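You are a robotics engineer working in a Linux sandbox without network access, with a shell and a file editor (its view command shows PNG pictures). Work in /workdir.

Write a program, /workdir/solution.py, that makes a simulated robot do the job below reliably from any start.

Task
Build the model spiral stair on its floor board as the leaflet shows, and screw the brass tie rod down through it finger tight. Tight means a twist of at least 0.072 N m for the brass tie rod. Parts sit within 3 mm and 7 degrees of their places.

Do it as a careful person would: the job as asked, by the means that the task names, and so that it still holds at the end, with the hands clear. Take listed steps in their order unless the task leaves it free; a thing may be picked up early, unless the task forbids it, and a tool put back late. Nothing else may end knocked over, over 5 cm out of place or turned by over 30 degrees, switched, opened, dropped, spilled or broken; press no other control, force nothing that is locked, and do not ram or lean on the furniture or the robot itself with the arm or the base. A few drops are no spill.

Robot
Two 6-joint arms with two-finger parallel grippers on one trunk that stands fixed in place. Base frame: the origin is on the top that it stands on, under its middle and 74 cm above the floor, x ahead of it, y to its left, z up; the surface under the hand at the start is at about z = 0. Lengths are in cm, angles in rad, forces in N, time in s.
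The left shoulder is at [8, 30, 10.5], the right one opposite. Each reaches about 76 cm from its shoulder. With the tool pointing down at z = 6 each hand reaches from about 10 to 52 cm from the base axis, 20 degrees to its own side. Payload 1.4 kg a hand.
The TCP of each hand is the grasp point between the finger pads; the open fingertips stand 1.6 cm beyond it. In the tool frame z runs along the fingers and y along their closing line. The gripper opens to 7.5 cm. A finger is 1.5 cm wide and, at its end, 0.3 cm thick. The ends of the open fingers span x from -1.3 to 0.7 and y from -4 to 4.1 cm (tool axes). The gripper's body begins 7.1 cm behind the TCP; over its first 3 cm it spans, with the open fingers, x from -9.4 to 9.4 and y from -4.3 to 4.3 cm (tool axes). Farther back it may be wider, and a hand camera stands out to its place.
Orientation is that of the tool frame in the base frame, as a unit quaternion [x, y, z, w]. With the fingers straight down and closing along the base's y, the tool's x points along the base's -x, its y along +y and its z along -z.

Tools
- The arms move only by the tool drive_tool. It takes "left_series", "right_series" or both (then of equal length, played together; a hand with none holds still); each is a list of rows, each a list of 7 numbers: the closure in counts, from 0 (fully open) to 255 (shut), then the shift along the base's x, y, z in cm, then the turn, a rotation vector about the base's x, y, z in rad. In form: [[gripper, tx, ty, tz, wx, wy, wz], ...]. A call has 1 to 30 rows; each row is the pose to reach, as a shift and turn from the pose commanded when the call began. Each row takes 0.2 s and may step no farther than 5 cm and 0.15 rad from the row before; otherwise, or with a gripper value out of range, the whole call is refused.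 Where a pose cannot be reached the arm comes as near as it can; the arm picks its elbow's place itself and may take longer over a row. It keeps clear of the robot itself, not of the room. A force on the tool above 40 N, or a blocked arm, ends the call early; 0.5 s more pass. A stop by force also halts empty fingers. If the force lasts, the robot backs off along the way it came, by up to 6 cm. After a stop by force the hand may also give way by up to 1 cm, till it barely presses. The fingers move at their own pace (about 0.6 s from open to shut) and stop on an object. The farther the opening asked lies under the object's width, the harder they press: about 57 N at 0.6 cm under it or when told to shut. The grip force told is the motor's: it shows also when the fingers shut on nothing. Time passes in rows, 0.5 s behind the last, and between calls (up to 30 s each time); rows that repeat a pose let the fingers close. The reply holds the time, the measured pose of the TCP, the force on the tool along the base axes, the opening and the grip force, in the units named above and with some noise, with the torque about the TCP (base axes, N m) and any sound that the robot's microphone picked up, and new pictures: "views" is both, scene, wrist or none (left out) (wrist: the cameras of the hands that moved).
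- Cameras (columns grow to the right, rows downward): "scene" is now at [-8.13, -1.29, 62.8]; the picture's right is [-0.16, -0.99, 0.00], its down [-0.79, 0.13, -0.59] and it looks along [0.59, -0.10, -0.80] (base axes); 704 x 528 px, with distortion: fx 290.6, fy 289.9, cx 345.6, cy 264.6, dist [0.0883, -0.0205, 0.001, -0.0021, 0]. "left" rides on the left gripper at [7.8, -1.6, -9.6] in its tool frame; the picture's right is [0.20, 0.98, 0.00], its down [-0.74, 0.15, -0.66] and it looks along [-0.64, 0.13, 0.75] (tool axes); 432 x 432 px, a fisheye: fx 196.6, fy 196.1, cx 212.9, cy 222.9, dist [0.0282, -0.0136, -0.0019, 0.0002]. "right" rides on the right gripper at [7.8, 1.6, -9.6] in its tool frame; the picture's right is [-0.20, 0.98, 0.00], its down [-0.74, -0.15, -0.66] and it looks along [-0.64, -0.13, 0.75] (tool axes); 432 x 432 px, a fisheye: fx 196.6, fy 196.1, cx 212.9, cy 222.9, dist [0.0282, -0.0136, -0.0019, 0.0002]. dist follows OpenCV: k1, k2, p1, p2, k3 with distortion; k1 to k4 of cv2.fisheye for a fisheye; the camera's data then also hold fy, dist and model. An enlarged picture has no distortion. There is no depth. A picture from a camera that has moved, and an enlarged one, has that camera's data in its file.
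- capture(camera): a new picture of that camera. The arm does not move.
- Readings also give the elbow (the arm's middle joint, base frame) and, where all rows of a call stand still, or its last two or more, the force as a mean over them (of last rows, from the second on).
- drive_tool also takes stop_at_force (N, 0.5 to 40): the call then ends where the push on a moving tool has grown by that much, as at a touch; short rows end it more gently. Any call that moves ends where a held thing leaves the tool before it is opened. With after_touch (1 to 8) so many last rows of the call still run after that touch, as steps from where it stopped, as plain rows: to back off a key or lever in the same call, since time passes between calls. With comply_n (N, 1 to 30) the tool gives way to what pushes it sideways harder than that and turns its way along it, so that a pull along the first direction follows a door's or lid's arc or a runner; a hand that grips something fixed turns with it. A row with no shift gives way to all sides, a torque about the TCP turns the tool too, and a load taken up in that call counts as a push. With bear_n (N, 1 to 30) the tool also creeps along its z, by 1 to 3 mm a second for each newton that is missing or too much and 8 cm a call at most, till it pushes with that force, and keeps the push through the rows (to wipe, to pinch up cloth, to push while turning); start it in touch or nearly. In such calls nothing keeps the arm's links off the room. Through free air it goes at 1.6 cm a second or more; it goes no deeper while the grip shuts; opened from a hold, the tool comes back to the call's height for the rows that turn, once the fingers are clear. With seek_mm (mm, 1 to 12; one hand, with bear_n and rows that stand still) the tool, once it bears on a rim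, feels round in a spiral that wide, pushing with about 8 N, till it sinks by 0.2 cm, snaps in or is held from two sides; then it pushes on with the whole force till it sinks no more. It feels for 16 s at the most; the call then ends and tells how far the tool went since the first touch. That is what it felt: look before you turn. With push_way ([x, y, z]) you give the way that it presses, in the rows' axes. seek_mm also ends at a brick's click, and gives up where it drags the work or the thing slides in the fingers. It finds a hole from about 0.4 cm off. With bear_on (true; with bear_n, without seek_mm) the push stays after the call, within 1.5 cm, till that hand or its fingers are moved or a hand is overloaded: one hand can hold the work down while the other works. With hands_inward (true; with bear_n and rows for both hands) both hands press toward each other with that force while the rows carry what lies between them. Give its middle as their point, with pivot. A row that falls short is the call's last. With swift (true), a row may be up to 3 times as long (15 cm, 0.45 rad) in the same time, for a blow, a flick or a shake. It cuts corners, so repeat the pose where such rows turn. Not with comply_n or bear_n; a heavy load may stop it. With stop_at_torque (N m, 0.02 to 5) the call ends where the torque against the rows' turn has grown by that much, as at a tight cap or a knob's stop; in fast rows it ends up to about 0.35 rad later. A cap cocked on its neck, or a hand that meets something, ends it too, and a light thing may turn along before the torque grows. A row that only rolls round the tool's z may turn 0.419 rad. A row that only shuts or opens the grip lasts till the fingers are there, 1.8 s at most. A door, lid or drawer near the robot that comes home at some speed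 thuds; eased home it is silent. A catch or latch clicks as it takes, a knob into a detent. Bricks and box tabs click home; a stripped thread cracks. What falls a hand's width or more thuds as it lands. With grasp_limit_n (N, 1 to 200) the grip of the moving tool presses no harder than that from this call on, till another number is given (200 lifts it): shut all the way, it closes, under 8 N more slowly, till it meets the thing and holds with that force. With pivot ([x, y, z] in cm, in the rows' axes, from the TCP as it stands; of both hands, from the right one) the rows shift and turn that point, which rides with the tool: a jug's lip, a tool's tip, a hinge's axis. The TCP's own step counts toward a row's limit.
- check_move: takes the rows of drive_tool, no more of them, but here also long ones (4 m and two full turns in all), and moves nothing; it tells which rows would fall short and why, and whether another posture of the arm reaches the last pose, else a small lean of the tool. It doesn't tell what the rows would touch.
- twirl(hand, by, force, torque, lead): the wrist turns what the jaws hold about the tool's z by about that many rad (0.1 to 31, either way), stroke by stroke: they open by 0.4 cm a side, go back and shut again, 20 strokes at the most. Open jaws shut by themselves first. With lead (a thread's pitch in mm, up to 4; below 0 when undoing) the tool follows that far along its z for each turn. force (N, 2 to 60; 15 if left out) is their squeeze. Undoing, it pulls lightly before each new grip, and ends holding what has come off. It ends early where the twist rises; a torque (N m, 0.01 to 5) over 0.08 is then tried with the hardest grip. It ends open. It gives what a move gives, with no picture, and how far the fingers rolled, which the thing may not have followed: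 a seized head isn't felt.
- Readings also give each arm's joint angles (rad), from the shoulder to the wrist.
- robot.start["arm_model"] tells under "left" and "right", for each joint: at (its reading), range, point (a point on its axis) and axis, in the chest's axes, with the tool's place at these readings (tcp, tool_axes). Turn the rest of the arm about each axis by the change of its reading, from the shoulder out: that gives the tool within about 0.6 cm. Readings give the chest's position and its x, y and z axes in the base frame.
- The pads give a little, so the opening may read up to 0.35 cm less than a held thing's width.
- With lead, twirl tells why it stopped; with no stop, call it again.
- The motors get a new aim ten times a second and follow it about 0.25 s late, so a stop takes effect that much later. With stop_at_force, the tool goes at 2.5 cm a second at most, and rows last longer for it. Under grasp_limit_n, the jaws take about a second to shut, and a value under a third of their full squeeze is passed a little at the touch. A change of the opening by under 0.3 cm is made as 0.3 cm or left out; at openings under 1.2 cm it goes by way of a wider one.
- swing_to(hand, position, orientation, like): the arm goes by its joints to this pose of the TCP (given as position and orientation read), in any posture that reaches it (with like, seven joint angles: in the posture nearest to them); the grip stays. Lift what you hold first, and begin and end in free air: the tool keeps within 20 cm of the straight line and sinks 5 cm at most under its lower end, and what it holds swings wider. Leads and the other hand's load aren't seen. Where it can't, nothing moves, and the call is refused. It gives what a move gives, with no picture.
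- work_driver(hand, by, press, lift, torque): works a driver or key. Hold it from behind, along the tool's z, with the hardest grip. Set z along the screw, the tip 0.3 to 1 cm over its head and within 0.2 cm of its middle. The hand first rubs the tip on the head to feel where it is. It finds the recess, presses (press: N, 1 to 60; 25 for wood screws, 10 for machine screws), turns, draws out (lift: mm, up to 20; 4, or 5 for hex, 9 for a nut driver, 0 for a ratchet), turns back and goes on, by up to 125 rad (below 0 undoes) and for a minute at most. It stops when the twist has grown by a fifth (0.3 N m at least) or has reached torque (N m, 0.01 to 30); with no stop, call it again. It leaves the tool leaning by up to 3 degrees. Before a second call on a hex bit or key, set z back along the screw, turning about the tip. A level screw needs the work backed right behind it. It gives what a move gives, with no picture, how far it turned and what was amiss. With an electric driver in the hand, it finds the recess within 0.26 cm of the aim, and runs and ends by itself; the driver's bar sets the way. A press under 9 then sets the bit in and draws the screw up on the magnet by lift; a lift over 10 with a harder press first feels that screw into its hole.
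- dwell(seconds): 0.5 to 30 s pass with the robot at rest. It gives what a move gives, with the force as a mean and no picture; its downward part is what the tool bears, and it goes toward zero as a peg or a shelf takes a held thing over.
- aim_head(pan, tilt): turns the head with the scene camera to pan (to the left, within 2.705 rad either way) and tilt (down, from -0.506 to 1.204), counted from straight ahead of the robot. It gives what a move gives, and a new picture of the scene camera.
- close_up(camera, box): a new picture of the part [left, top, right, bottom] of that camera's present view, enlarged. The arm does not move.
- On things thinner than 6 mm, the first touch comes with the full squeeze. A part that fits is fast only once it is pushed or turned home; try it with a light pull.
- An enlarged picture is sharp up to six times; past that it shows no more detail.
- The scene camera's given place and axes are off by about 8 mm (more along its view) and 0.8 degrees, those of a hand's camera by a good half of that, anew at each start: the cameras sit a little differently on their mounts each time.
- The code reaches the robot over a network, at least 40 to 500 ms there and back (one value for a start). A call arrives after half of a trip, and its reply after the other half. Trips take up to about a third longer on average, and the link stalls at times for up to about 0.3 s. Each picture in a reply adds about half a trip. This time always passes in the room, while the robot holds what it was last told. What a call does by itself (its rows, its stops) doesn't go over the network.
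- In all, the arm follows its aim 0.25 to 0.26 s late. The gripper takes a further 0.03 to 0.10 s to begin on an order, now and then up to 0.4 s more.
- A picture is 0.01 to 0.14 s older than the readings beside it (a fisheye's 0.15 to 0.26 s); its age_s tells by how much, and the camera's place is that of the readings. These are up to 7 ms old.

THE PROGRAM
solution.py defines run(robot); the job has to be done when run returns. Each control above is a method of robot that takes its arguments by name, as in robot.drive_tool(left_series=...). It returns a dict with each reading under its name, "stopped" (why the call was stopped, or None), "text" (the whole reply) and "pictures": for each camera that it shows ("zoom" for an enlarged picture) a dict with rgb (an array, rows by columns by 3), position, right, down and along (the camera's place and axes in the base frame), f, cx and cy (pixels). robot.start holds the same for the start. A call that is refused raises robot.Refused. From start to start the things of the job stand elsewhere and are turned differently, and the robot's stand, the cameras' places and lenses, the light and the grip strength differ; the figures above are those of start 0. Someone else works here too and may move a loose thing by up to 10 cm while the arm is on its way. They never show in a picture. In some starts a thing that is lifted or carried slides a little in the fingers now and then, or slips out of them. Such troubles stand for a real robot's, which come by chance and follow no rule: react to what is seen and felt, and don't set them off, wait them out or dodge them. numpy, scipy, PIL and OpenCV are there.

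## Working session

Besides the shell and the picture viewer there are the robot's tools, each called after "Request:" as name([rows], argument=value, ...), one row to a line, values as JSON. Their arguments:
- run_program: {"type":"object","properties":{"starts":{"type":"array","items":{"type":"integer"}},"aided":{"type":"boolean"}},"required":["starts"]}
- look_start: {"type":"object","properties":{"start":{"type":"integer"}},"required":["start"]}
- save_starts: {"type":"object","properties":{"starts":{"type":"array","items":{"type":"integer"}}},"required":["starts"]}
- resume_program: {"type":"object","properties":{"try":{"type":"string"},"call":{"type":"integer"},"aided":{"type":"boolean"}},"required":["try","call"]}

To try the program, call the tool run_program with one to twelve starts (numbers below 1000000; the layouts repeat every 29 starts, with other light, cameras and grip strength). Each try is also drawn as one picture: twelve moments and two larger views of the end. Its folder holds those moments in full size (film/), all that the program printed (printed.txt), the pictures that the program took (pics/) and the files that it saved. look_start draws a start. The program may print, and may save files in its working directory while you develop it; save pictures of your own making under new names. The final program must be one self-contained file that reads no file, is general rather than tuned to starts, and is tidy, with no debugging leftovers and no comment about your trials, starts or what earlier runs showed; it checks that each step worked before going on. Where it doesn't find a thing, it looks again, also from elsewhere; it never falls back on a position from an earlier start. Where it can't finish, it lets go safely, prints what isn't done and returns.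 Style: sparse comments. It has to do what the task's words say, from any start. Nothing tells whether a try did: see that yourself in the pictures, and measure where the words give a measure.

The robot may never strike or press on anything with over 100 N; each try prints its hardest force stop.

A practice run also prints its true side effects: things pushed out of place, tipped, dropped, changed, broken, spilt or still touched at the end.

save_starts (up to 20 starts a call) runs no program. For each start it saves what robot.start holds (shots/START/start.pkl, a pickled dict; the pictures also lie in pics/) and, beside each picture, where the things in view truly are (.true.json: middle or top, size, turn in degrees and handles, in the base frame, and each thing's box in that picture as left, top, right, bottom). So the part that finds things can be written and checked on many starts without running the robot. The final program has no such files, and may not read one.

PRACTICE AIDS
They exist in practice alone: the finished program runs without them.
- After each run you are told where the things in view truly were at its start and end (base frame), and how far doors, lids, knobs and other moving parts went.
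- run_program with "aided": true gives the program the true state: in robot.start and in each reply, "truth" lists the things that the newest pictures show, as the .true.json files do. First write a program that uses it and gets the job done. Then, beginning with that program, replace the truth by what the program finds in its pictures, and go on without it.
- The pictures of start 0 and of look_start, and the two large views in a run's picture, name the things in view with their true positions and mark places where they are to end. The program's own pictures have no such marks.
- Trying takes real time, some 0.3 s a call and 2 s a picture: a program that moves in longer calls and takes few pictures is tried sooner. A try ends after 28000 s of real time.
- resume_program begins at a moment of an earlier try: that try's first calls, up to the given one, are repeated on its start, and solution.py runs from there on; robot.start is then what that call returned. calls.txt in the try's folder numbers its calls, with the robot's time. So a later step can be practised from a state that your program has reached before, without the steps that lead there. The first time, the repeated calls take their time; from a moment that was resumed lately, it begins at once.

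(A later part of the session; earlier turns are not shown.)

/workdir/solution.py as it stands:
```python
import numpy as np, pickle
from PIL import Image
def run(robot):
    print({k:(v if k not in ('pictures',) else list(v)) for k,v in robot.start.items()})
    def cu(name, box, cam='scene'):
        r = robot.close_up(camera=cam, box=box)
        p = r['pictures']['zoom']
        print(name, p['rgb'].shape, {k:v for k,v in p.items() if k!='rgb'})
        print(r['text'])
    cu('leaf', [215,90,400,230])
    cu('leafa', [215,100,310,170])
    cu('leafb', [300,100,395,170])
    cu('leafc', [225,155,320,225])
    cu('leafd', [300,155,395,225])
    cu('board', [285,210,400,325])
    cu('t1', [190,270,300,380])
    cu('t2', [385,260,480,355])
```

View /workdir/runs/001_start0/pics/003_zoom.png

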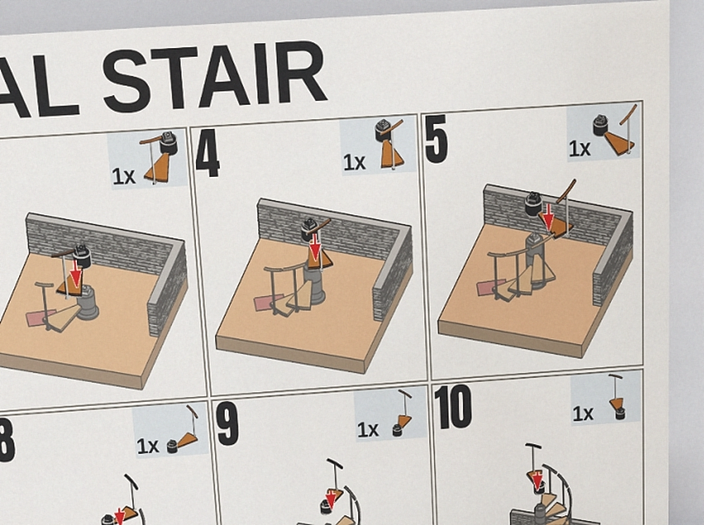

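View /workdir/runs/001_start0/pics/004_zoom.png

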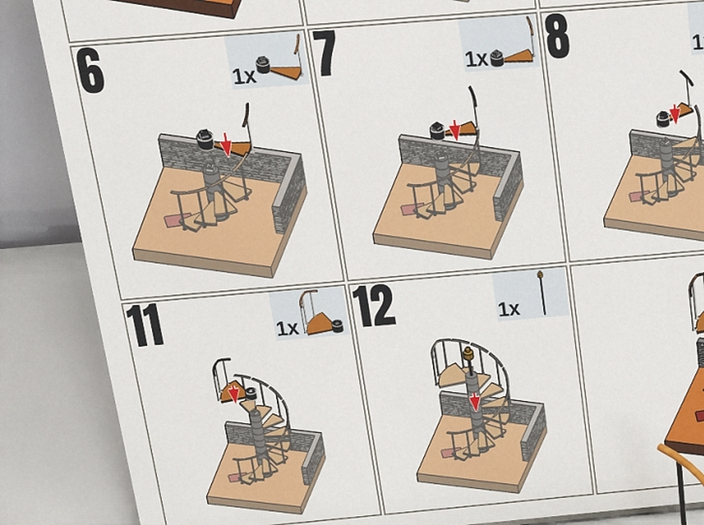

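```bash
cd /workdir; ls shots/1 shots/1/pics; cat shots/1/pics/000_scene.true.json | head -c 1500; echo; python3 - <<'EOF'
import cv2, numpy as np, json
for g in range(3):
    ims=[cv2.imread(f'shots/{i}/pics/000_scene.png') for i in range(g*4,g*4+4)]
    cv2.imwrite(f'pics/m{g}.png', np.vstack([np.hstack(ims[:2]),np.hstack(ims[2:])]))
for i in range(12):
    t=json.load(open(f'shots/{i}/pics/000_scene.true.json'))
    t = t if isinstance(t,list) else t.get('things',t)
    print(i)
    for o in t:
        print('   ',o['name'],o.get('centre'),o.get('size'),o.get('yaw'))
EOF
```

```text
shots/1:
pics
start.pkl

shots/1/pics:
000_left.json
000_left.png
000_left.true.json
000_right.json
000_right.png
000_right.true.json
000_scene.json
000_scene.png
000_scene.true.json
{"time_s": 0.0, "things": [{"name": "stair floor board", "centre": [34.3, 4.5, 3.2], "size": [18.0, 18.0, 6.3], "yaw": -96.0, "tilt": 0, "foot_top_z": [0.0, 6.3], "box": [359, 184, 466, 284]}, {"name": "stair tread", "centre": [15.9, 17.3, 3.3], "size": [7.2, 3.2, 6.7], "yaw": -27.0, "tilt": 0, "foot_top_z": [0.0, 6.7], "box": [317, 260, 346, 299]}, {"name": "stair tread", "centre": [44.2, 33.5, 3.3], "size": [7.2, 3.2, 6.7], "yaw": 93.0, "tilt": 0, "foot_top_z": [0.0, 6.7], "box": [298, 160, 328, 186]}, {"name": "stair tread", "centre": [20.5, 27.8, 3.3], "size": [7.2, 3.2, 6.7], "yaw": -159.0, "tilt": 0, "foot_top_z": [0.0, 6.7], "box": [285, 240, 302, 270]}, {"name": "stair tread", "centre": [42.5, 22.4, 3.3], "size": [7.2, 3.2, 6.7], "yaw": -67.0, "tilt": 0, "foot_top_z": [0.0, 6.7], "box": [337, 172, 365, 200]}, {"name": "stair tread", "centre": [18.5, 3.6, 3.3], "size": [7.2, 3.2, 6.7], "yaw": -156.0, "tilt": 0, "foot_top_z": [0.0, 6.7], "box": [388, 280, 407, 313]}, {"name": "stair tread", "centre": [32.8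, 25.0, 3.3], "size": [7.2, 3.2, 6.7], "yaw": 71.0, "tilt": 0, "foot_top_z": [0.0, 6.7], "box": [311, 197, 340, 230]}, {"name": "stair tread", "centre": [15.8, -9.5, 3.3], "size": [7.2, 3.2, 6.7], "yaw": -126.0, "tilt": 0, "foot_top_z": [0.0, 6.7], "box": [438, 313, 481, 346]}, {"name": "stair tread", "centre": [22.4, 46.3, 3.3], "size": [7.2, 3.2, 6.7], "yaw": 158.0, "tilt": 0, "foot_top_z": [0.0, 6.7], "box": [208, 220, 226, 238]}, {"name": "stair landing", "centre":
0
    stair floor board [32.5, -8.0, 3.2] [18.0, 18.0, 6.3] -90.0
    stair tread [44.3, 15.2, 3.3] [7.2, 3.2, 6.7] -130.0
    stair tread [15.7, -24.9, 3.3] [7.2, 3.2, 6.7] -155.0
    stair tread [34.1, 8.7, 3.3] [7.2, 3.2, 6.7] 165.0
    stair tread [23.8, 8.8, 3.3] [7.2, 3.2, 6.7] 57.0
    stair tread [17.0, 18.1, 3.3] [7.2, 3.2, 6.7] -55.0
    stair tread [42.8, -29.6, 3.3] [7.2, 3.2, 6.7] 51.0
    stair tread [17.2, -9.2, 3.3] [7.2, 3.2, 6.7] -127.0
    stair tread [26.7, -26.8, 3.3] [7.2, 3.2, 6.7] 8.0
    stair tread [33.4, 23.6, 3.3] [7.2, 3.2, 6.7] -114.0
    stair landing [47.1, -1.9, 3.4] [7.2, 6.9, 6.8] -101.0
    brass tie rod [25.4, 19.1, 9.6] [1.6, 1.6, 18.0] 90.0
    fire log pack [35.0, 35.0, 0.9] [6.2, 4.2, 1.7] -82.0
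    brick panel pack [24.5, 35.0, 0.8] [8.1, 4.8, 1.6] -10.0
    brown card box right lid wing [32.5, 45.9, 0.2] None None
    brown card box right back ear [23.8, 44.8, 0.2] None None
1
    stair floor board [34.3, 4.5, 3.2] [18.0, 18.0, 6.3] -96.0
    stair tread [15.9, 17.3, 3.3] [7.2, 3.2, 6.7] -27.0
    stair tread [44.2, 33.5, 3.3] [7.2, 3.2, 6.7] 93.0
    stair tread [20.5, 27.8, 3.3] [7.2, 3.2, 6.7] -159.0
    stair tread [42.5, 22.4, 3.3] [7.2, 3.2, 6.7] -67.0
    stair tread [18.5, 3.6, 3.3] [7.2, 3.2, 6.7] -156.0
    stair tread [32.8, 25.0, 3.3] [7.2, 3.2, 6.7] 71.0
    stair tread [15.8, -9.5, 3.3] [7.2, 3.2, 6.7] -126.0
    stair tread [22.4, 46.3, 3.3] [7.2, 3.2, 6.7] 158.0
    stair landing [40.4, -12.4, 3.4] [7.2, 6.9, 6.8] -91.0
    brass tie rod [25.4, 39.1, 9.6] [1.6, 1.6, 18.0] 90.0
    red doll t-shirt [35.8, -37.8, 2.0] None None
    leaflet [62.4, 14.0, 13.3] [42.0, 19.3, 26.5] -90.0
    fire log pack [35.0, 55.0, 0.9] [6.2, 4.2, 1.7] -82.0
    brick panel pack [24.5, 55.0, 0.8] [8.1, 4.8, 1.6] -10.0
    brown card box right lid wing [32.5, 65.9, 0.2] None None
2
    stair floor board [32.5, -8.0, 3.2] [18.0, 18.0, 6.3] -90.0
    stair tread [13.0, 12.2, 3.3] [7.2, 3.2, 6.7] -64.0
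    stair tread [9.5, -13.0, 3.3] [7.2, 3.2, 6.7] 67.0
    stair tread [34.0, 26.0, 3.3] [7.2, 3.2, 6.7] -7.0
    stair tread [31.0, -23.2, 3.3] [7.2, 3.2, 6.7] -49.0
    stair tread [26.3, 9.4, 3.3] [7.2, 3.2, 6.7] 59.0
    stair tread [17.5, -11.5, 3.3] [7.2, 3.2, 6.7] 105.0
    stair tread [26.2, 26.3, 3.3] [7.2, 3.2, 6.7] -90.0
    stair tread [46.8, 2.4, 3.3] [7.2, 3.2, 6.7] -89.0
    stair tread [46.7, -8.3, 3.3] [7.2, 3.2, 6.7] -62.0
    stair landing [40.6, 13.5, 3.4] [7.2, 6.9, 6.8] 7.0
    brass tie rod [25.4, 19.1, 9.6] [1.6, 1.6, 18.0] 90.0
    fire log pack [35.0, 35.0, 0.9] [6.2, 4.2, 1.7] -82.0
    brick panel pack [24.5, 35.0, 0.8] [8.1, 4.8, 1.6] -10.0
    brown card box right lid wing [32.5, 45.9, 0.2] None None
    brown card box right back ear [23.8, 44.8, 0.2] None None
3
    stair floor board [35.0, -8.5, 3.2] [18.0, 18.0, 6.3] -89.0
    stair tread [7.5, -4.2, 3.3] [7.2, 3.2, 6.7] 90.0
    stair tread [17.8, 1.3, 3.3] [7.2, 3.2, 6.7] -120.0
    stair tread [15.7, 15.0, 3.3] [7.2, 3.2, 6.7] -158.0
    stair tread [10.9, -15.5, 3.3] [7.2, 3.2, 6.7] 161.0
    stair tread [31.1, -27.6, 3.3] [7.2, 3.2, 6.7] -91.0
    stair tread [36.0, -37.9, 3.3] [7.2, 3.2, 6.7] -97.0
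    stair tread [38.7, -22.4, 3.3] [7.2, 3.2, 6.7] 14.0
    stair tread [48.2, 5.7, 3.3] [7.2, 3.2, 6.7] 105.0
    stair tread [39.7, 10.1, 3.3] [7.2, 3.2, 6.7] -65.0
    stair landing [49.4, -27.6, 3.4] [7.2, 6.9, 6.8] -117.0
    brass tie rod [25.4, 19.1, 9.6] [1.6, 1.6, 18.0] 90.0
    fire log pack [35.0, 35.0, 0.9] [6.2, 4.2, 1.7] -82.0
    brick panel pack [24.5, 35.0, 0.8] [8.1, 4.8, 1.6] -10.0
    brown card box right lid wing [32.5, 45.9, 0.2] None None
    brown card box right back ear [23.8, 44.8, 0.2] None None
4
    stair floor board [32.5, 12.0, 3.2] [18.0, 18.0, 6.3] -90.0
    stair tread [45.2, 28.3, 3.3] [7.2, 3.2, 6.7] -20.0
    stair tread [16.8, -2.8, 3.3] [7.2, 3.2, 6.7] -174.0
    stair tread [5.1, 11.6, 3.3] [7.2, 3.2, 6.7] -174.0
    stair tread [32.1, -3.9, 3.3] [7.2, 3.2, 6.7] 130.0
    stair tread [14.7, 13.9, 3.3] [7.2, 3.2, 6.7] -13.0
    stair tread [39.5, -16.5, 3.3] [7.2, 3.2, 6.7] -121.0
    stair tread [47.6, 5.9, 3.3] [7.2, 3.2, 6.7] 119.0
    stair tread [19.1, 5.4, 3.3] [7.2, 3.2, 6.7] -102.0
    stair tread [30.5, 30.1, 3.3] [7.2, 3.2, 6.7] -20.0
    stair landing [50.0, -5.6, 3.4] [7.2, 6.9, 6.8] -96.0
    brass tie rod [25.4, 39.1, 9.6] [1.6, 1.6, 18.0] 90.0
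    red doll t-shirt [35.8, -37.8, 2.0] None None
    leaflet [62.4, 14.0, 13.3] [42.0, 19.3, 26.5] -90.0
    fire log pack [35.0, 55.0, 0.9] [6.2, 4.2, 1.7] -82.0
    brick panel pack [24.5, 55.0, 0.8] [8.1, 4.8, 1.6] -10.0
5
    stair floor board [27.6, -9.7, 3.2] [18.0, 18.0, 6.3] -85.0
    stair tread [44.0, -14.8, 3.3] [7.2, 3.2, 6.7] 50.0
    stair tread [23.2, -32.1, 3.3] [7.2, 3.2, 6.7] -150.0
    stair tread [17.1, 11.6, 3.3] [7.2, 3.2, 6.7] 106.0
    stair tread [23.5, -24.5, 3.3] [7.2, 3.2, 6.7] -161.0
    stair tread [25.2, 9.0, 3.3] [7.2, 3.2, 6.7] -154.0
    stair tread [43.4, 3.4, 3.3] [7.2, 3.2, 6.7] 80.0
    stair tread [37.1, 6.6, 3.3] [7.2, 3.2, 6.7] 80.0
    stair tread [35.0, -33.2, 3.3] [7.2, 3.2, 6.7] 149.0
    stair tread [8.5, 13.2, 3.3] [7.2, 3.2, 6.7] -165.0
    stair landing [49.7, -30.2, 3.4] [7.2, 6.9, 6.8] -93.0
    brass tie rod [25.4, 19.1, 9.6] [1.6, 1.6, 18.0] 90.0
    fire log pack [35.0, 35.0, 0.9] [6.2, 4.2, 1.7] -82.0
    brick panel pack [24.5, 35.0, 0.8] [8.1, 4.8, 1.6] -10.0
    brown card box right lid wing [32.5, 45.9, 0.2] None None
    brown card box right back ear [23.8, 44.8, 0.2] None None
6
    stair floor board [32.3, 15.0, 3.2] [18.0, 18.0, 6.3] -87.0
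    stair tread [18.1, 42.5, 3.3] [7.2, 3.2, 6.7] 31.0
    stair tread [14.2, -4.2, 3.3] [7.2, 3.2, 6.7] -56.0
    stair tread [13.3, 14.4, 3.3] [7.2, 3.2, 6.7] -74.0
    stair tread [23.4, -12.5, 3.3] [7.2, 3.2, 6.7] 104.0
    stair tread [47.4, 11.7, 3.3] [7.2, 3.2, 6.7] -103.0
    stair tread [16.7, 24.0, 3.3] [7.2, 3.2, 6.7] 117.0
    stair tread [44.8, 32.2, 3.3] [7.2, 3.2, 6.7] -82.0
    stair tread [28.2, 0.1, 3.3] [7.2, 3.2, 6.7] 27.0
    stair tread [33.2, 33.8, 3.3] [7.2, 3.2, 6.7] -177.0
    stair landing [42.9, -12.0, 3.4] [7.2, 6.9, 6.8] -100.0
    brass tie rod [25.4, 39.1, 9.6] [1.6, 1.6, 18.0] 90.0
    red doll t-shirt [35.8, -37.8, 2.0] None None
    leaflet [62.6, 14.6, 13.3] [42.0, 19.3, 26.5] -90.0
    fire log pack [35.0, 55.0, 0.9] [6.2, 4.2, 1.7] -82.0
    brick panel pack [24.5, 55.0, 0.8] [8.1, 4.8, 1.6] -10.0
7
    stair floor board [30.6, -11.7, 3.2] [18.0, 18.0, 6.3] -90.0
    stair tread [14.1, -21.6, 3.3] [7.2, 3.2, 6.7] -159.0
    stair tread [22.1, -38.2, 3.3] [7.2, 3.2, 6.7] -60.0
    stair tread [3.8, 12.7, 3.3] [7.2, 3.2, 6.7] 103.0
    stair tread [7.7, -12.3, 3.3] [7.2, 3.2, 6.7] 173.0
    stair tread [38.0, 20.9, 3.3] [7.2, 3.2, 6.7] -25.0
    stair tread [26.5, -27.7, 3.3] [7.2, 3.2, 6.7] 99.0
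    stair tread [13.7, -2.5, 3.3] [7.2, 3.2, 6.7] 86.0
    stair tread [31.4, 9.1, 3.3] [7.2, 3.2, 6.7] 78.0
    stair tread [22.0, 5.2, 3.3] [7.2, 3.2, 6.7] 110.0
    stair landing [44.6, -27.9, 3.4] [7.2, 6.9, 6.8] 171.0
    brass tie rod [20.4, 19.1, 9.6] [1.6, 1.6, 18.0] 90.0
    fire log pack [30.0, 35.0, 0.9] [6.2, 4.2, 1.7] -82.0
    brown card box right lid wing [27.5, 45.9, 0.2] None None
    brick panel pack [19.5, 35.0, 0.8] [8.1, 4.8, 1.6] -10.0
    leaflet [56.4, 48.5, 13.3] [42.0, 19.3, 26.5] -90.0
8
    stair floor board [30.8, -8.4, 3.2] [18.0, 18.0, 6.3] -87.0
    stair tread [15.9, 21.7, 3.3] [7.2, 3.2, 6.7] 101.0
    stair tread [15.6, -25.5, 3.3] [7.2, 3.2, 6.7] -34.0
    stair tread [47.3, 1.6, 3.3] [7.2, 3.2, 6.7] 147.0
    stair tread [37.6, 9.4, 3.3] [7.2, 3.2, 6.7] 79.0
    stair tread [46.4, -9.9, 3.3] [7.2, 3.2, 6.7] -118.0
    stair tread [35.8, -25.6, 3.3] [7.2, 3.2, 6.7] -90.0
    stair tread [41.8, 19.8, 3.3] [7.2, 3.2, 6.7] 139.0
    stair tread [43.7, -23.7, 3.3] [7.2, 3.2, 6.7] -64.0
    stair tread [21.3, 8.3, 3.3] [7.2, 3.2, 6.7] -38.0
    stair landing [26.3, -31.4, 3.4] [7.2, 6.9, 6.8] 36.0
    brass tie rod [25.4, 19.1, 9.6] [1.6, 1.6, 18.0] 90.0
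    fire log pack [35.0, 35.0, 0.9] [6.2, 4.2, 1.7] -82.0
    brick panel pack [24.5, 35.0, 0.8] [8.1, 4.8, 1.6] -10.0
    brown card box right lid wing [32.5, 45.9, 0.2] None None
    brown card box right back ear [23.8, 44.8, 0.2] None None
9
    stair floor board [31.1, -9.3, 3.2] [18.0, 18.0, 6.3] -88.0
    stair tread [26.2, 8.7, 3.3] [7.2, 3.2, 6.7] 179.0
    stair tread [20.1, -28.9, 3.3] [7.2, 3.2, 6.7] 88.0
    stair tread [15.8, -16.3, 3.3] [7.2, 3.2, 6.7] -61.0
    stair tread [46.0, -16.9, 3.3] [7.2, 3.2, 6.7] -15.0
    stair tread [15.2, 16.3, 3.3] [7.2, 3.2, 6.7] 65.0
    stair tread [31.6, -33.6, 3.3] [7.2, 3.2, 6.7] -36.0
    stair tread [45.0, 5.5, 3.3] [7.2, 3.2, 6.7] 5.0
    stair tread [33.3, -24.8, 3.3] [7.2, 3.2, 6.7] -20.0
    stair tread [41.9, 15.7, 3.3] [7.2, 3.2, 6.7] -74.0
    stair landing [48.6, -28.1, 3.4] [7.2, 6.9, 6.8] -112.0
    brass tie rod [25.4, 19.1, 9.6] [1.6, 1.6, 18.0] 90.0
    fire log pack [35.0, 35.0, 0.9] [6.2, 4.2, 1.7] -82.0
    brick panel pack [24.5, 35.0, 0.8] [8.1, 4.8, 1.6] -10.0
    brown card box right lid wing [32.5, 45.9, 0.2] None None
    brown card box right back ear [23.8, 44.8, 0.2] None None
10
    stair floor board [21.4, 12.1, 3.2] [18.0, 18.0, 6.3] -176.0
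    stair tread [21.6, 29.1, 3.3] [7.2, 3.2, 6.7] -49.0
    stair tread [21.1, -2.2, 3.3] [7.2, 3.2, 6.7] 149.0
    stair tread [38.1, 18.0, 3.3] [7.2, 3.2, 6.7] 40.0
    stair tread [43.0, 8.6, 3.3] [7.2, 3.2, 6.7] 103.0
    stair tread [41.3, 39.6, 3.3] [7.2, 3.2, 6.7] 114.0
    stair tread [35.5, -11.4, 3.3] [7.2, 3.2, 6.7] -113.0
    stair tread [45.7, 28.3, 3.3] [7.2, 3.2, 6.7] 8.0
    stair tread [26.6, -13.4, 3.3] [7.2, 3.2, 6.7] -55.0
    stair tread [15.1, 47.6, 3.3] [7.2, 3.2, 6.7] -79.0
    stair landing [46.1, -3.2, 3.4] [7.2, 6.9, 6.8] 76.0
    brass tie rod [25.4, 39.1, 9.6] [1.6, 1.6, 18.0] 90.0
    red doll t-shirt [35.8, -37.8, 2.0] None None
    leaflet [61.9, 16.1, 13.3] [42.0, 19.3, 26.5] -89.0
    fire log pack [35.0, 55.0, 0.9] [6.2, 4.2, 1.7] -82.0
    brick panel pack [24.5, 55.0, 0.8] [8.1, 4.8, 1.6] -10.0
11
    stair floor board [32.5, -8.0, 3.2] [18.0, 18.0, 6.3] -90.0
    stair tread [42.9, 21.2, 3.3] [7.2, 3.2, 6.7] 34.0
    stair tread [17.8, -14.8, 3.3] [7.2, 3.2, 6.7] -178.0
    stair tread [31.4, 7.7, 3.3] [7.2, 3.2, 6.7] 34.0
    stair tread [34.5, -24.9, 3.3] [7.2, 3.2, 6.7] 144.0
    stair tread [41.5, 9.1, 3.3] [7.2, 3.2, 6.7] -4.0
    stair tread [32.0, -38.3, 3.3] [7.2, 3.2, 6.7] -122.0
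    stair tread [21.3, 9.4, 3.3] [7.2, 3.2, 6.7] 121.0
    stair tread [17.2, -26.2, 3.3] [7.2, 3.2, 6.7] -36.0
    stair tread [16.5, -4.3, 3.3] [7.2, 3.2, 6.7] 161.0
    stair landing [48.0, -18.1, 3.4] [7.2, 6.9, 6.8] -141.0
    brass tie rod [25.4, 19.1, 9.6] [1.6, 1.6, 18.0] 90.0
    fire log pack [35.0, 35.0, 0.9] [6.2, 4.2, 1.7] -82.0
    brick panel pack [24.5, 35.0, 0.8] [8.1, 4.8, 1.6] -10.0
    brown card box right lid wing [32.5, 45.9, 0.2] None None
    brown card box right back ear [23.8, 44.8, 0.2] None None
```

View /workdir/pics/m0.png

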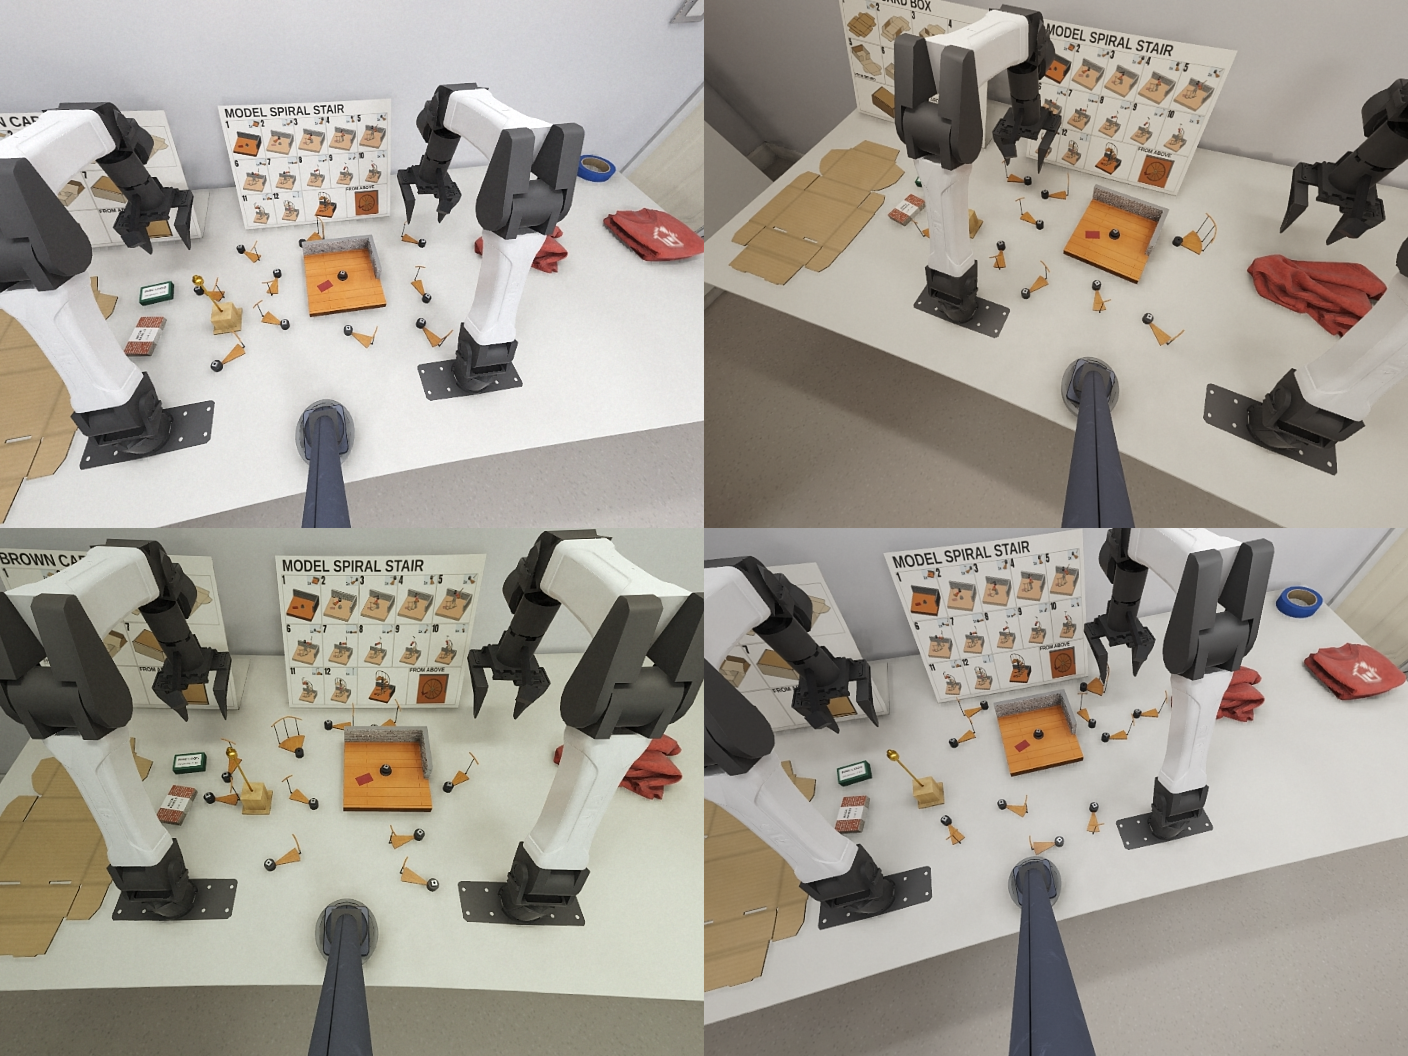

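View /workdir/pics/m1.png

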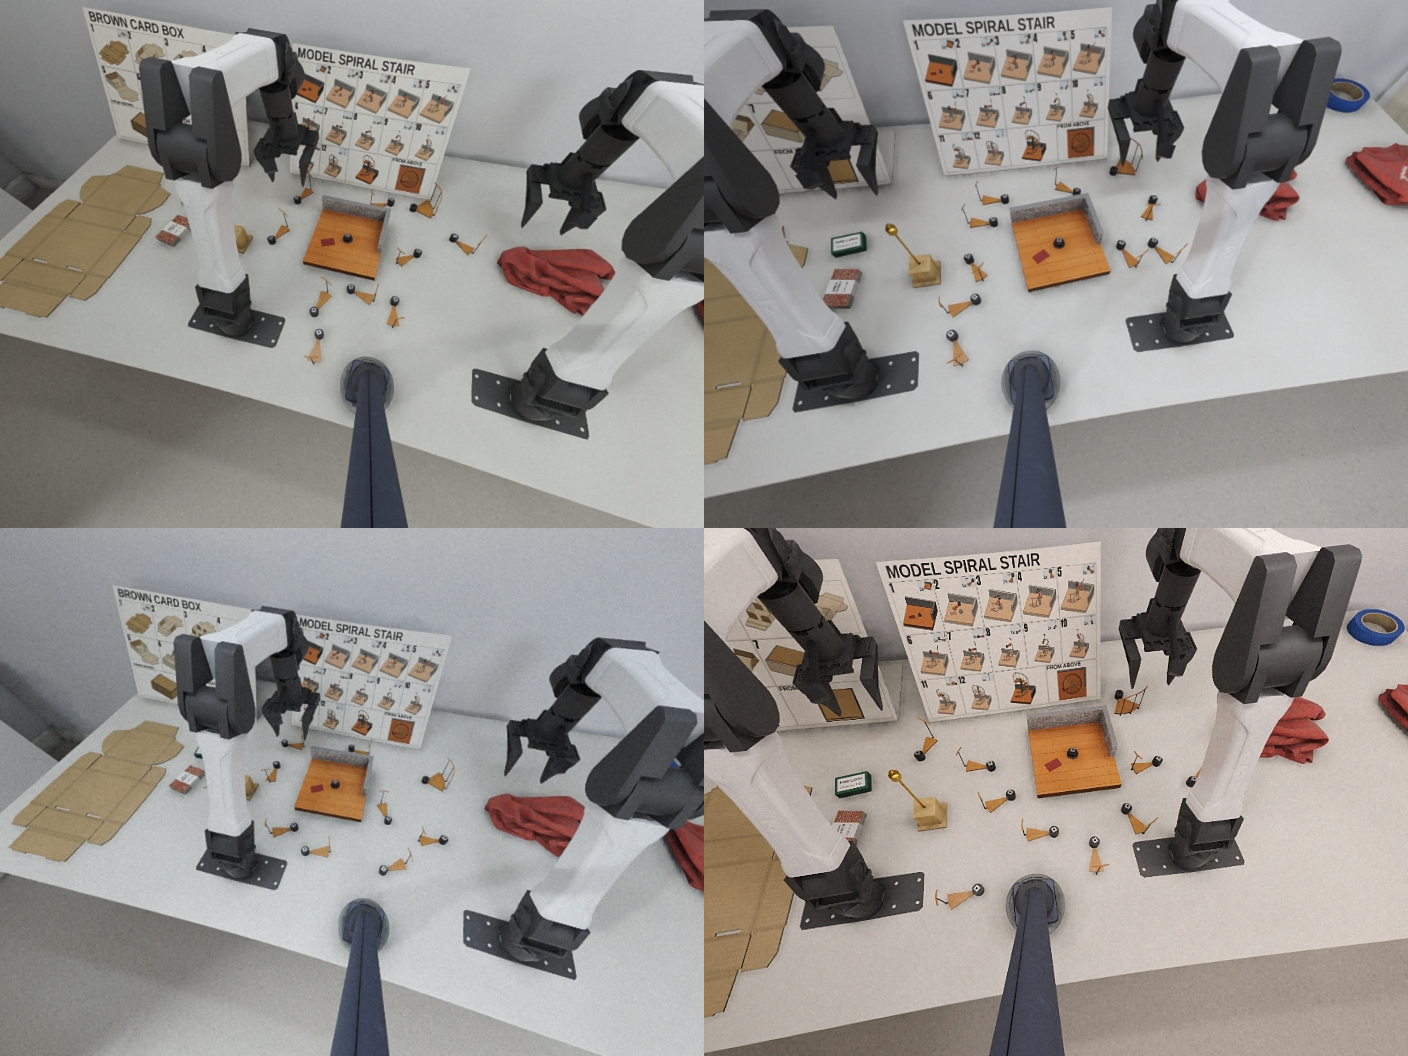

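View /workdir/pics/m2.png

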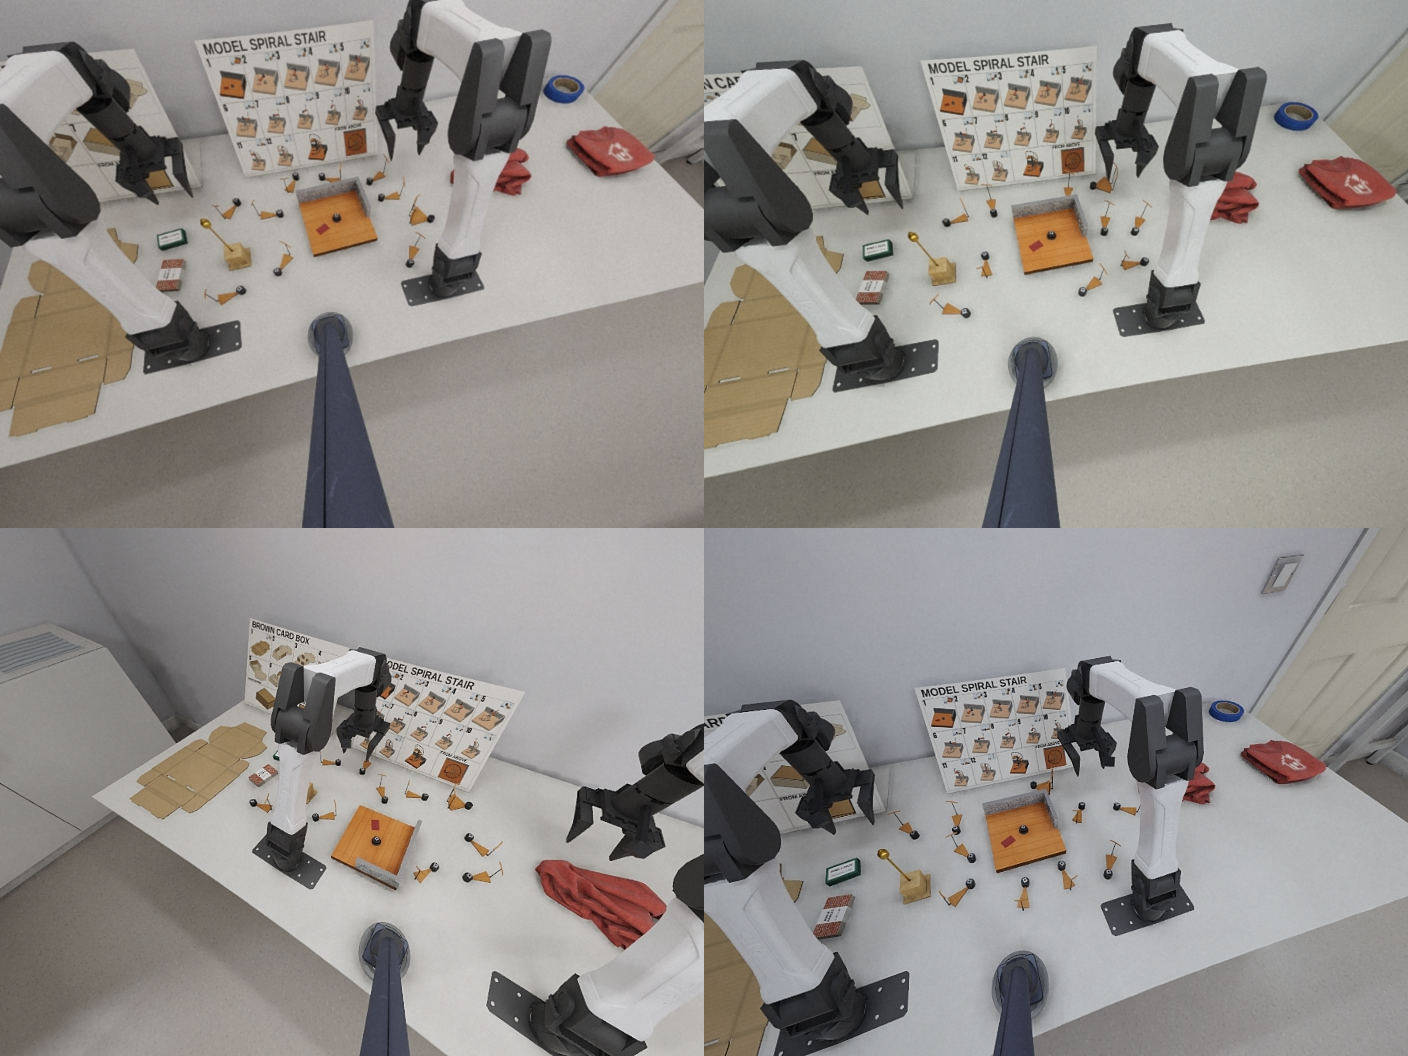

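```bash
mkdir -p /workdir/dev; cd /workdir/dev; cat > kin.py <<'EOF'
import numpy as np, cv2, math
from scipy.spatial.transform import Rotation as Rot

def rot(v):
    return cv2.Rodrigues(np.asarray(v, float).reshape(3))[0]
def rotvec(R):
    return Rot.from_matrix(R).as_rotvec()
def rz(a):
    c, s = math.cos(a), math.sin(a)
    return np.array([[c, -s, 0], [s, c, 0], [0, 0, 1.]])
def pose(R=None, p=None):
    T = np.eye(4)
    if R is not None: T[:3, :3] = R
    if p is not None: T[:3, 3] = p
    return T
def inv(T):
    return pose(T[:3, :3].T, -T[:3, :3].T @ T[:3, 3])
def ortho(R):
    u, _, vt = np.linalg.svd(R)
    return u @ vt

class Chain:
    USED = [0, 1, 3, 4, 5, 6]
    def __init__(self, model, chest):
        u = self.USED
        self.at = np.array(model['at'])[u]
        self.lo, self.hi = np.array(model['range'])[u].T
        self.point = np.array(model['point'])[u] + chest
        ax = np.array(model['axis'])[u]
        self.axis = ax / np.linalg.norm(ax, axis=1)[:, None]
        self.home = pose(ortho(np.array(model['tool_axes']).T), np.array(model['tcp']) + chest)
    def fk(self, q, jac=False):
        R, p = np.eye(3), np.zeros(3)
        A, P = [], []
        for a, c, d in zip(self.axis, self.point, q - self.at):
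            A.append(R @ a); P.append(R @ c + p)
            Rj = rot(a * d)
            p = p + R @ (c - Rj @ c)
            R = R @ Rj
        T = pose(R, p) @ self.home
        if not jac: return T
        A, P = np.array(A), np.array(P)
        return T, np.vstack([np.cross(A, T[:3, 3] - P).T, A.T]), P
    def ik(self, T, q0, n=40):
        q = np.array(q0, float)
        W = np.array([1, 1, 1, 20, 20, 20.])
        for _ in range(n):
            F, J, _ = self.fk(q, True)
            e = np.r_[T[:3, 3] - F[:3, 3], cv2.Rodrigues(T[:3, :3] @ F[:3, :3].T)[0].ravel()] * W
            if np.abs(e).max() < 1e-3: return q
            J = J * W[:, None]
            d = np.linalg.solve(J.T @ J + 0.5 * np.eye(6), J.T @ e)
            q += d * min(1, 0.5 / np.abs(d).max())
        return None
EOF
python3 - <<'EOF'
import pickle, numpy as np, sys
sys.path.insert(0,'/workdir/dev')
from kin import *
np.set_printoptions(precision=2,suppress=True,linewidth=200)
s=pickle.load(open('/workdir/shots/0/start.pkl','rb'))
print(s.keys())
for i in range(12):
    t=pickle.load(open(f'/workdir/shots/{i}/start.pkl','rb'))
    p=t['pictures']
    print(i,t['left_position'],t['right_position'],t['head pan, tilt'],p['scene']['position'],p['scene']['f'],p['left']['f'],p['right']['f'], t['arm_model']['left']['point'][0], t['chest position'])
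print({k:v for k,v in s['pictures']['left'].items() if k!='rgb'})
c=Chain(s['arm_model']['right'],np.array(s['chest position']))
D=np.diag([-1,1,-1.])
for r in [15,20,25,30,35,40,45,50]:
    out=[]
    for tilt in [0,10,20,30,45,60,90]:
        zs=[]
        for z in np.arange(0,50,0.5):
            T=pose(rot([0,-np.radians(tilt),0])@D,[6+r,-30,z])
            q=c.ik(T,c.at)
            if q is not None and (q>c.lo).all() and (q<c.hi).all(): zs.append(z)
        out.append((tilt,float(min(zs)),float(max(zs))) if zs else None)
    print(r,out)
EOF
```

```text
dict_keys(['stopped', 'text', 't', 'left_position', 'left_orientation', 'left_contact_force', 'left_wrist_torque', 'left_finger_gap', 'left_gripper_force', 'left_joint angles', 'left_elbow', 'right_position', 'right_orientation', 'right_contact_force', 'right_wrist_torque', 'right_finger_gap', 'right_gripper_force', 'right_joint angles', 'right_elbow', 'chest position', 'chest axes', 'head pan, tilt', 'pictures', 'arm_model'])
0 [39.86, 29.27, 11.28] [39.8, -29.33, 12.11] [-0.162, 0.935] [-8.13 -1.29 62.8 ] 290.6 196.6 196.6 [6.0, 30.0, -4.09] [-0.01, -0.01, 10.49]
1 [39.75, 29.32, 11.3] [39.87, -29.45, 12.15] [0.356, 1.063] [-9.37  2.46 61.83] 310.7 196.6 196.6 [6.0, 30.0, -4.09] [-0.01, 0.01, 10.49]
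2 [39.75, 29.32, 11.3] [39.91, -29.34, 12.17] [0.003, 1.037] [-8.74  0.03 62.02] 330.0 196.6 196.6 [6.0, 30.0, -4.09] [-0.02, -0.01, 10.49]
3 [39.77, 29.37, 11.26] [39.88, -29.39, 12.1] [-0.244, 1.119] [-9.55 -1.61 61.46] 291.4 196.6 196.6 [6.0, 30.0, -4.09] [0.0, 0.0, 10.51]
4 [39.76, 29.33, 11.31] [39.84, -29.41, 12.14] [0.251, 1.051] [-9.06  1.79 61.92] 286.1 196.6 196.6 [6.0, 30.0, -4.09] [-0.02, 0.01, 10.51]
5 [39.88, 29.33, 11.84] [39.93, -29.38, 12.6] [-0.159, 1.079] [-9.14 -1.1  61.72] 322.0 196.6 196.6 [6.0, 30.0, -4.09] [0.01, -0.01, 10.5]
6 [39.79, 29.25, 10.82] [39.9, -29.33, 12.16] [0.236, 0.988] [-8.59  1.78 62.39] 269.8 196.6 196.6 [6.0, 30.0, -4.09] [-0.01, -0.01, 10.51]
7 [39.86, 29.45, 12.92] [39.79, -29.43, 12.23] [-0.134, 1.084] [-9.15 -0.93 61.69] 319.2 196.6 196.6 [6.0, 30.0, -4.09] [0.0, 0.0, 10.51]
8 [39.75, 29.34, 11.23] [39.79, -29.4, 12.11] [-0.239, 1.141] [-9.72 -1.53 61.31] 252.5 196.6 196.6 [6.0, 30.0, -4.09] [0.01, 0.0, 10.52]
9 [39.84, 29.38, 11.31] [39.77, -29.4, 12.11] [-0.178, 1.091] [-9.25 -1.22 61.65] 275.1 196.6 196.6 [6.0, 30.0, -4.09] [0.0, 0.02, 10.49]
10 [39.85, 29.31, 11.21] [39.8, -29.29, 12.06] [0.538, 0.92] [-9.07  4.13 62.92] 250.4 196.6 196.6 [6.0, 30.0, -4.09] [0.0, -0.01, 10.49]
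11 [39.79, 29.3, 11.38] [39.69, -29.34, 12.77] [-0.291, 0.862] [-7.92 -2.42 63.39] 276.6 196.6 196.6 [6.0, 30.0, -4.09] [-0.01, -0.02, 10.51]
{'position': array([32.29, 27.74, 21.05]), 'right': array([-0.21,  0.98, -0.01]), 'down': array([0.74, 0.17, 0.65]), 'along': array([ 0.64,  0.13, -0.76]), 'f': 196.6, 'cx': 212.9, 'cy': 222.9, 'fy': 196.1, 'dist': array([ 0.03, -0.01, -0.  ,  0.  ]), 'model': 'fisheye', 'age_s': 0.21}
15 [(0, 0.0, 16.5), (10, 0.0, 19.5), (20, 0.0, 22.5), (30, 0.0, 26.5), (45, 0.0, 33.0), (60, 10.0, 41.0), (90, 27.5, 49.5)]
20 [(0, 0.0, 17.5), (10, 0.0, 21.0), (20, 0.0, 24.5), (30, 0.0, 29.0), (45, 0.0, 36.0), (60, 3.5, 43.5), (90, 22.0, 49.5)]
25 [(0, 0.0, 17.5), (10, 0.0, 21.5), (20, 0.0, 25.5), (30, 0.0, 30.0), (45, 0.0, 37.0), (60, 2.0, 44.5), (90, 15.0, 49.5)]
30 [(0, 0.0, 16.5), (10, 0.0, 21.0), (20, 0.0, 25.5), (30, 0.0, 30.5), (45, 0.0, 37.5), (60, 0.0, 44.5), (90, 14.0, 49.5)]
35 [(0, 0.0, 14.5), (10, 0.0, 19.5), (20, 0.0, 25.0), (30, 0.0, 29.5), (45, 0.0, 37.0), (60, 0.0, 44.0), (90, 8.5, 49.5)]
40 [(0, 0.0, 11.0), (10, 0.0, 17.0), (20, 0.0, 22.5), (30, 0.0, 28.0), (45, 0.0, 35.5), (60, 0.0, 42.5), (90, 7.5, 49.5)]
45 [(0, 0.0, 5.0), (10, 0.0, 12.5), (20, 0.0, 19.0), (30, 0.0, 25.0), (45, 0.0, 33.0), (60, 0.0, 40.0), (90, 5.5, 49.5)]
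50 [None, (10, 0.0, 4.5), (20, 0.0, 13.5), (30, 0.0, 20.0), (45, 0.0, 29.0), (60, 0.0, 37.0), (90, 2.0, 49.5)]
```

```bash
cd /workdir/dev; cat > base0.py <<'EOF'
import pickle, time
np.set_printoptions(precision=2, suppress=True, linewidth=200)
DOWN = np.diag([-1, 1, -1.])
def grasp_rot(yaw, tilt):
    return rz(yaw) @ rot([0, -tilt, 0]) @ DOWN

class Bot:
    def __init__(self, robot):
        self.r = robot
        self.last = robot.start
        self.grip = {'left': 0, 'right': 0}
        self.log = []
        self.shots = []
    def tcp(self, h):
        return pose(Rot.from_quat(self.last[h + '_orientation']).as_matrix(), self.last[h + '_position'])
    def drive(self, h, rows, **kw):
        self.last = self.r.drive_tool(**{h + '_series': rows}, **kw)
        self.log.append((h, rows, kw, {k: v for k, v in self.last.items() if k != 'pictures'}))
        if self.last['stopped']: print('STOP', self.last['stopped'])
        return self.last
    def shift(self, h, d, w=(0, 0, 0), step=3.0, turn=0.13, hold=1, **kw):
        d, w = np.array(d, float), np.array(w, float)
        n = int(max(1, np.ceil(np.linalg.norm(d) / step), np.ceil(np.linalg.norm(w) / turn)))
        rows = [[self.grip[h], *(d * (i + 1) / n), *(w * (i + 1) / n)] for i in range(n)]
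        rows += [rows[-1]] * hold
        return self.drive(h, [[float(x) for x in r] for r in rows], **kw)
    def err(self, h, T):
        C = self.tcp(h)
        return T[:3, 3] - C[:3, 3], rotvec(T[:3, :3] @ C[:3, :3].T)
    def goto(self, h, T, n=1, **kw):
        for i in range(n):
            self.shift(h, *self.err(h, T), **kw)
            d, w = self.err(h, T)
            print('  goto', h, i, 'err', d, np.degrees(w), 'F', self.last[h + '_contact_force'], 'M', self.last[h + '_wrist_torque'], 't', self.last['t'])
    def snap(self, cam, box=None, tag=''):
        r = self.r.capture(camera=cam) if box is None else self.r.close_up(camera=cam, box=[int(b) for b in box])
        p = dict(r['pictures'][cam if box is None else 'zoom'])
        p.update(cam=cam, tag=tag, truth=r.get('truth'), state={k: v for k, v in self.last.items() if k not in ('pictures', 'truth')})
        self.shots.append(p)
        return p
    def save(self):
        pickle.dump((self.log, self.shots), open('data.pkl', 'wb'))

def project(p, X):
    c = np.array([p['right'], p['down'], p['along']]) @ (np.array(X, float) - p['position'])
    if p.get('model') == 'fisheye':
        u = cv2.fisheye.projectPoints(c.reshape(1, 1, 3), np.zeros(3), np.zeros(3), np.array([[p['f'], 0, p['cx']], [0, p['fy'], p['cy']], [0, 0, 1]]), np.array(p['dist'], float))[0]
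    else:
        u = cv2.projectPoints(c.reshape(1, 1, 3), np.zeros(3), np.zeros(3), np.array([[p['f'], 0, p['cx']], [0, p.get('fy', p['f']), p['cy']], [0, 0, 1]]), np.array(p.get('dist', [0]*5), float))[0]
    return u.ravel()
def box(u, half):
    return [u[0] - half, u[1] - half, u[0] + half, u[1] + half]
EOF
cat > exp1.py <<'EOF'
def run(robot):
    b = Bot(robot)
    h = 'right'
    t0=time.time()
    try:
        p = b.snap('scene', box(project(robot.start['pictures']['scene'], [42, -29.5, 20]), 60), 'gripper')
        p = b.snap('right', None, 'start')
        p = b.snap('right', [110, 120, 330, 340], 'fingers')
        # tread at 26.7,-26.8 yaw 8; hub about 2.6 behind
        hub = np.array([26.7 - 2.6, -26.8 - 0.36, 0.7])
        for yaw, tilt, off in [(0, 0, [0, 0, 6]), (1.4, 0.3, [0, 0, 6]), (-1.4, 0.3, [0, 0, 6])]:
            b.goto(h, pose(grasp_rot(yaw, tilt), hub + [2, 0, 10]))
            b.goto(h, pose(grasp_rot(yaw, tilt), hub + [2, 0, 8.5]), 3)
            p = b.snap(h, None, 'tread')
            b.snap(h, box(project(p, hub + [3, 0, 2]), 70), 'tread')
            b.snap(h, box(project(p, hub), 30), 'hub')
        b.goto(h, pose(grasp_rot(0.6, 0.2), [28, -25, 14]))
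        b.goto(h, pose(grasp_rot(0.6, 0.2), [32.5, -8, 12]))
        for yaw, tilt, z in [(0.6, 0.2, 10), (0.0, 0.0, 7), (1.5, 0.35, 7)]:
            b.goto(h, pose(grasp_rot(yaw, tilt), [32.5, -8, z]), 3)
            p = b.snap(h, None, 'board')
            b.snap(h, box(project(p, [32.5, -8, 3]), 120), 'board')
            b.snap(h, box(project(p, [32.5, -8, 3]), 36), 'base')
        b.snap('scene', box(project(robot.start['pictures']['scene'], [32, -12, 15]), 55), 'gripper')
        for ax in range(3):
            for s in [0.05] * 5 + [-0.05] * 8:
                d = np.zeros(3); d[ax] = s
                T0 = b.tcp(h)
                b.shift(h, d)
                T1 = b.tcp(h)
                print('step', d, '->', T1[:3, 3] - T0[:3, 3], np.degrees(rotvec(T1[:3, :3] @ T0[:3, :3].T)), b.last[h + '_contact_force'], b.last[h + '_joint angles'])
        print(b.last['text'])
    finally:
        b.save()
        print('real', time.time()-t0)
EOF
cat kin.py base0.py exp1.py > ../solution.py
```

```text
(no output)
```

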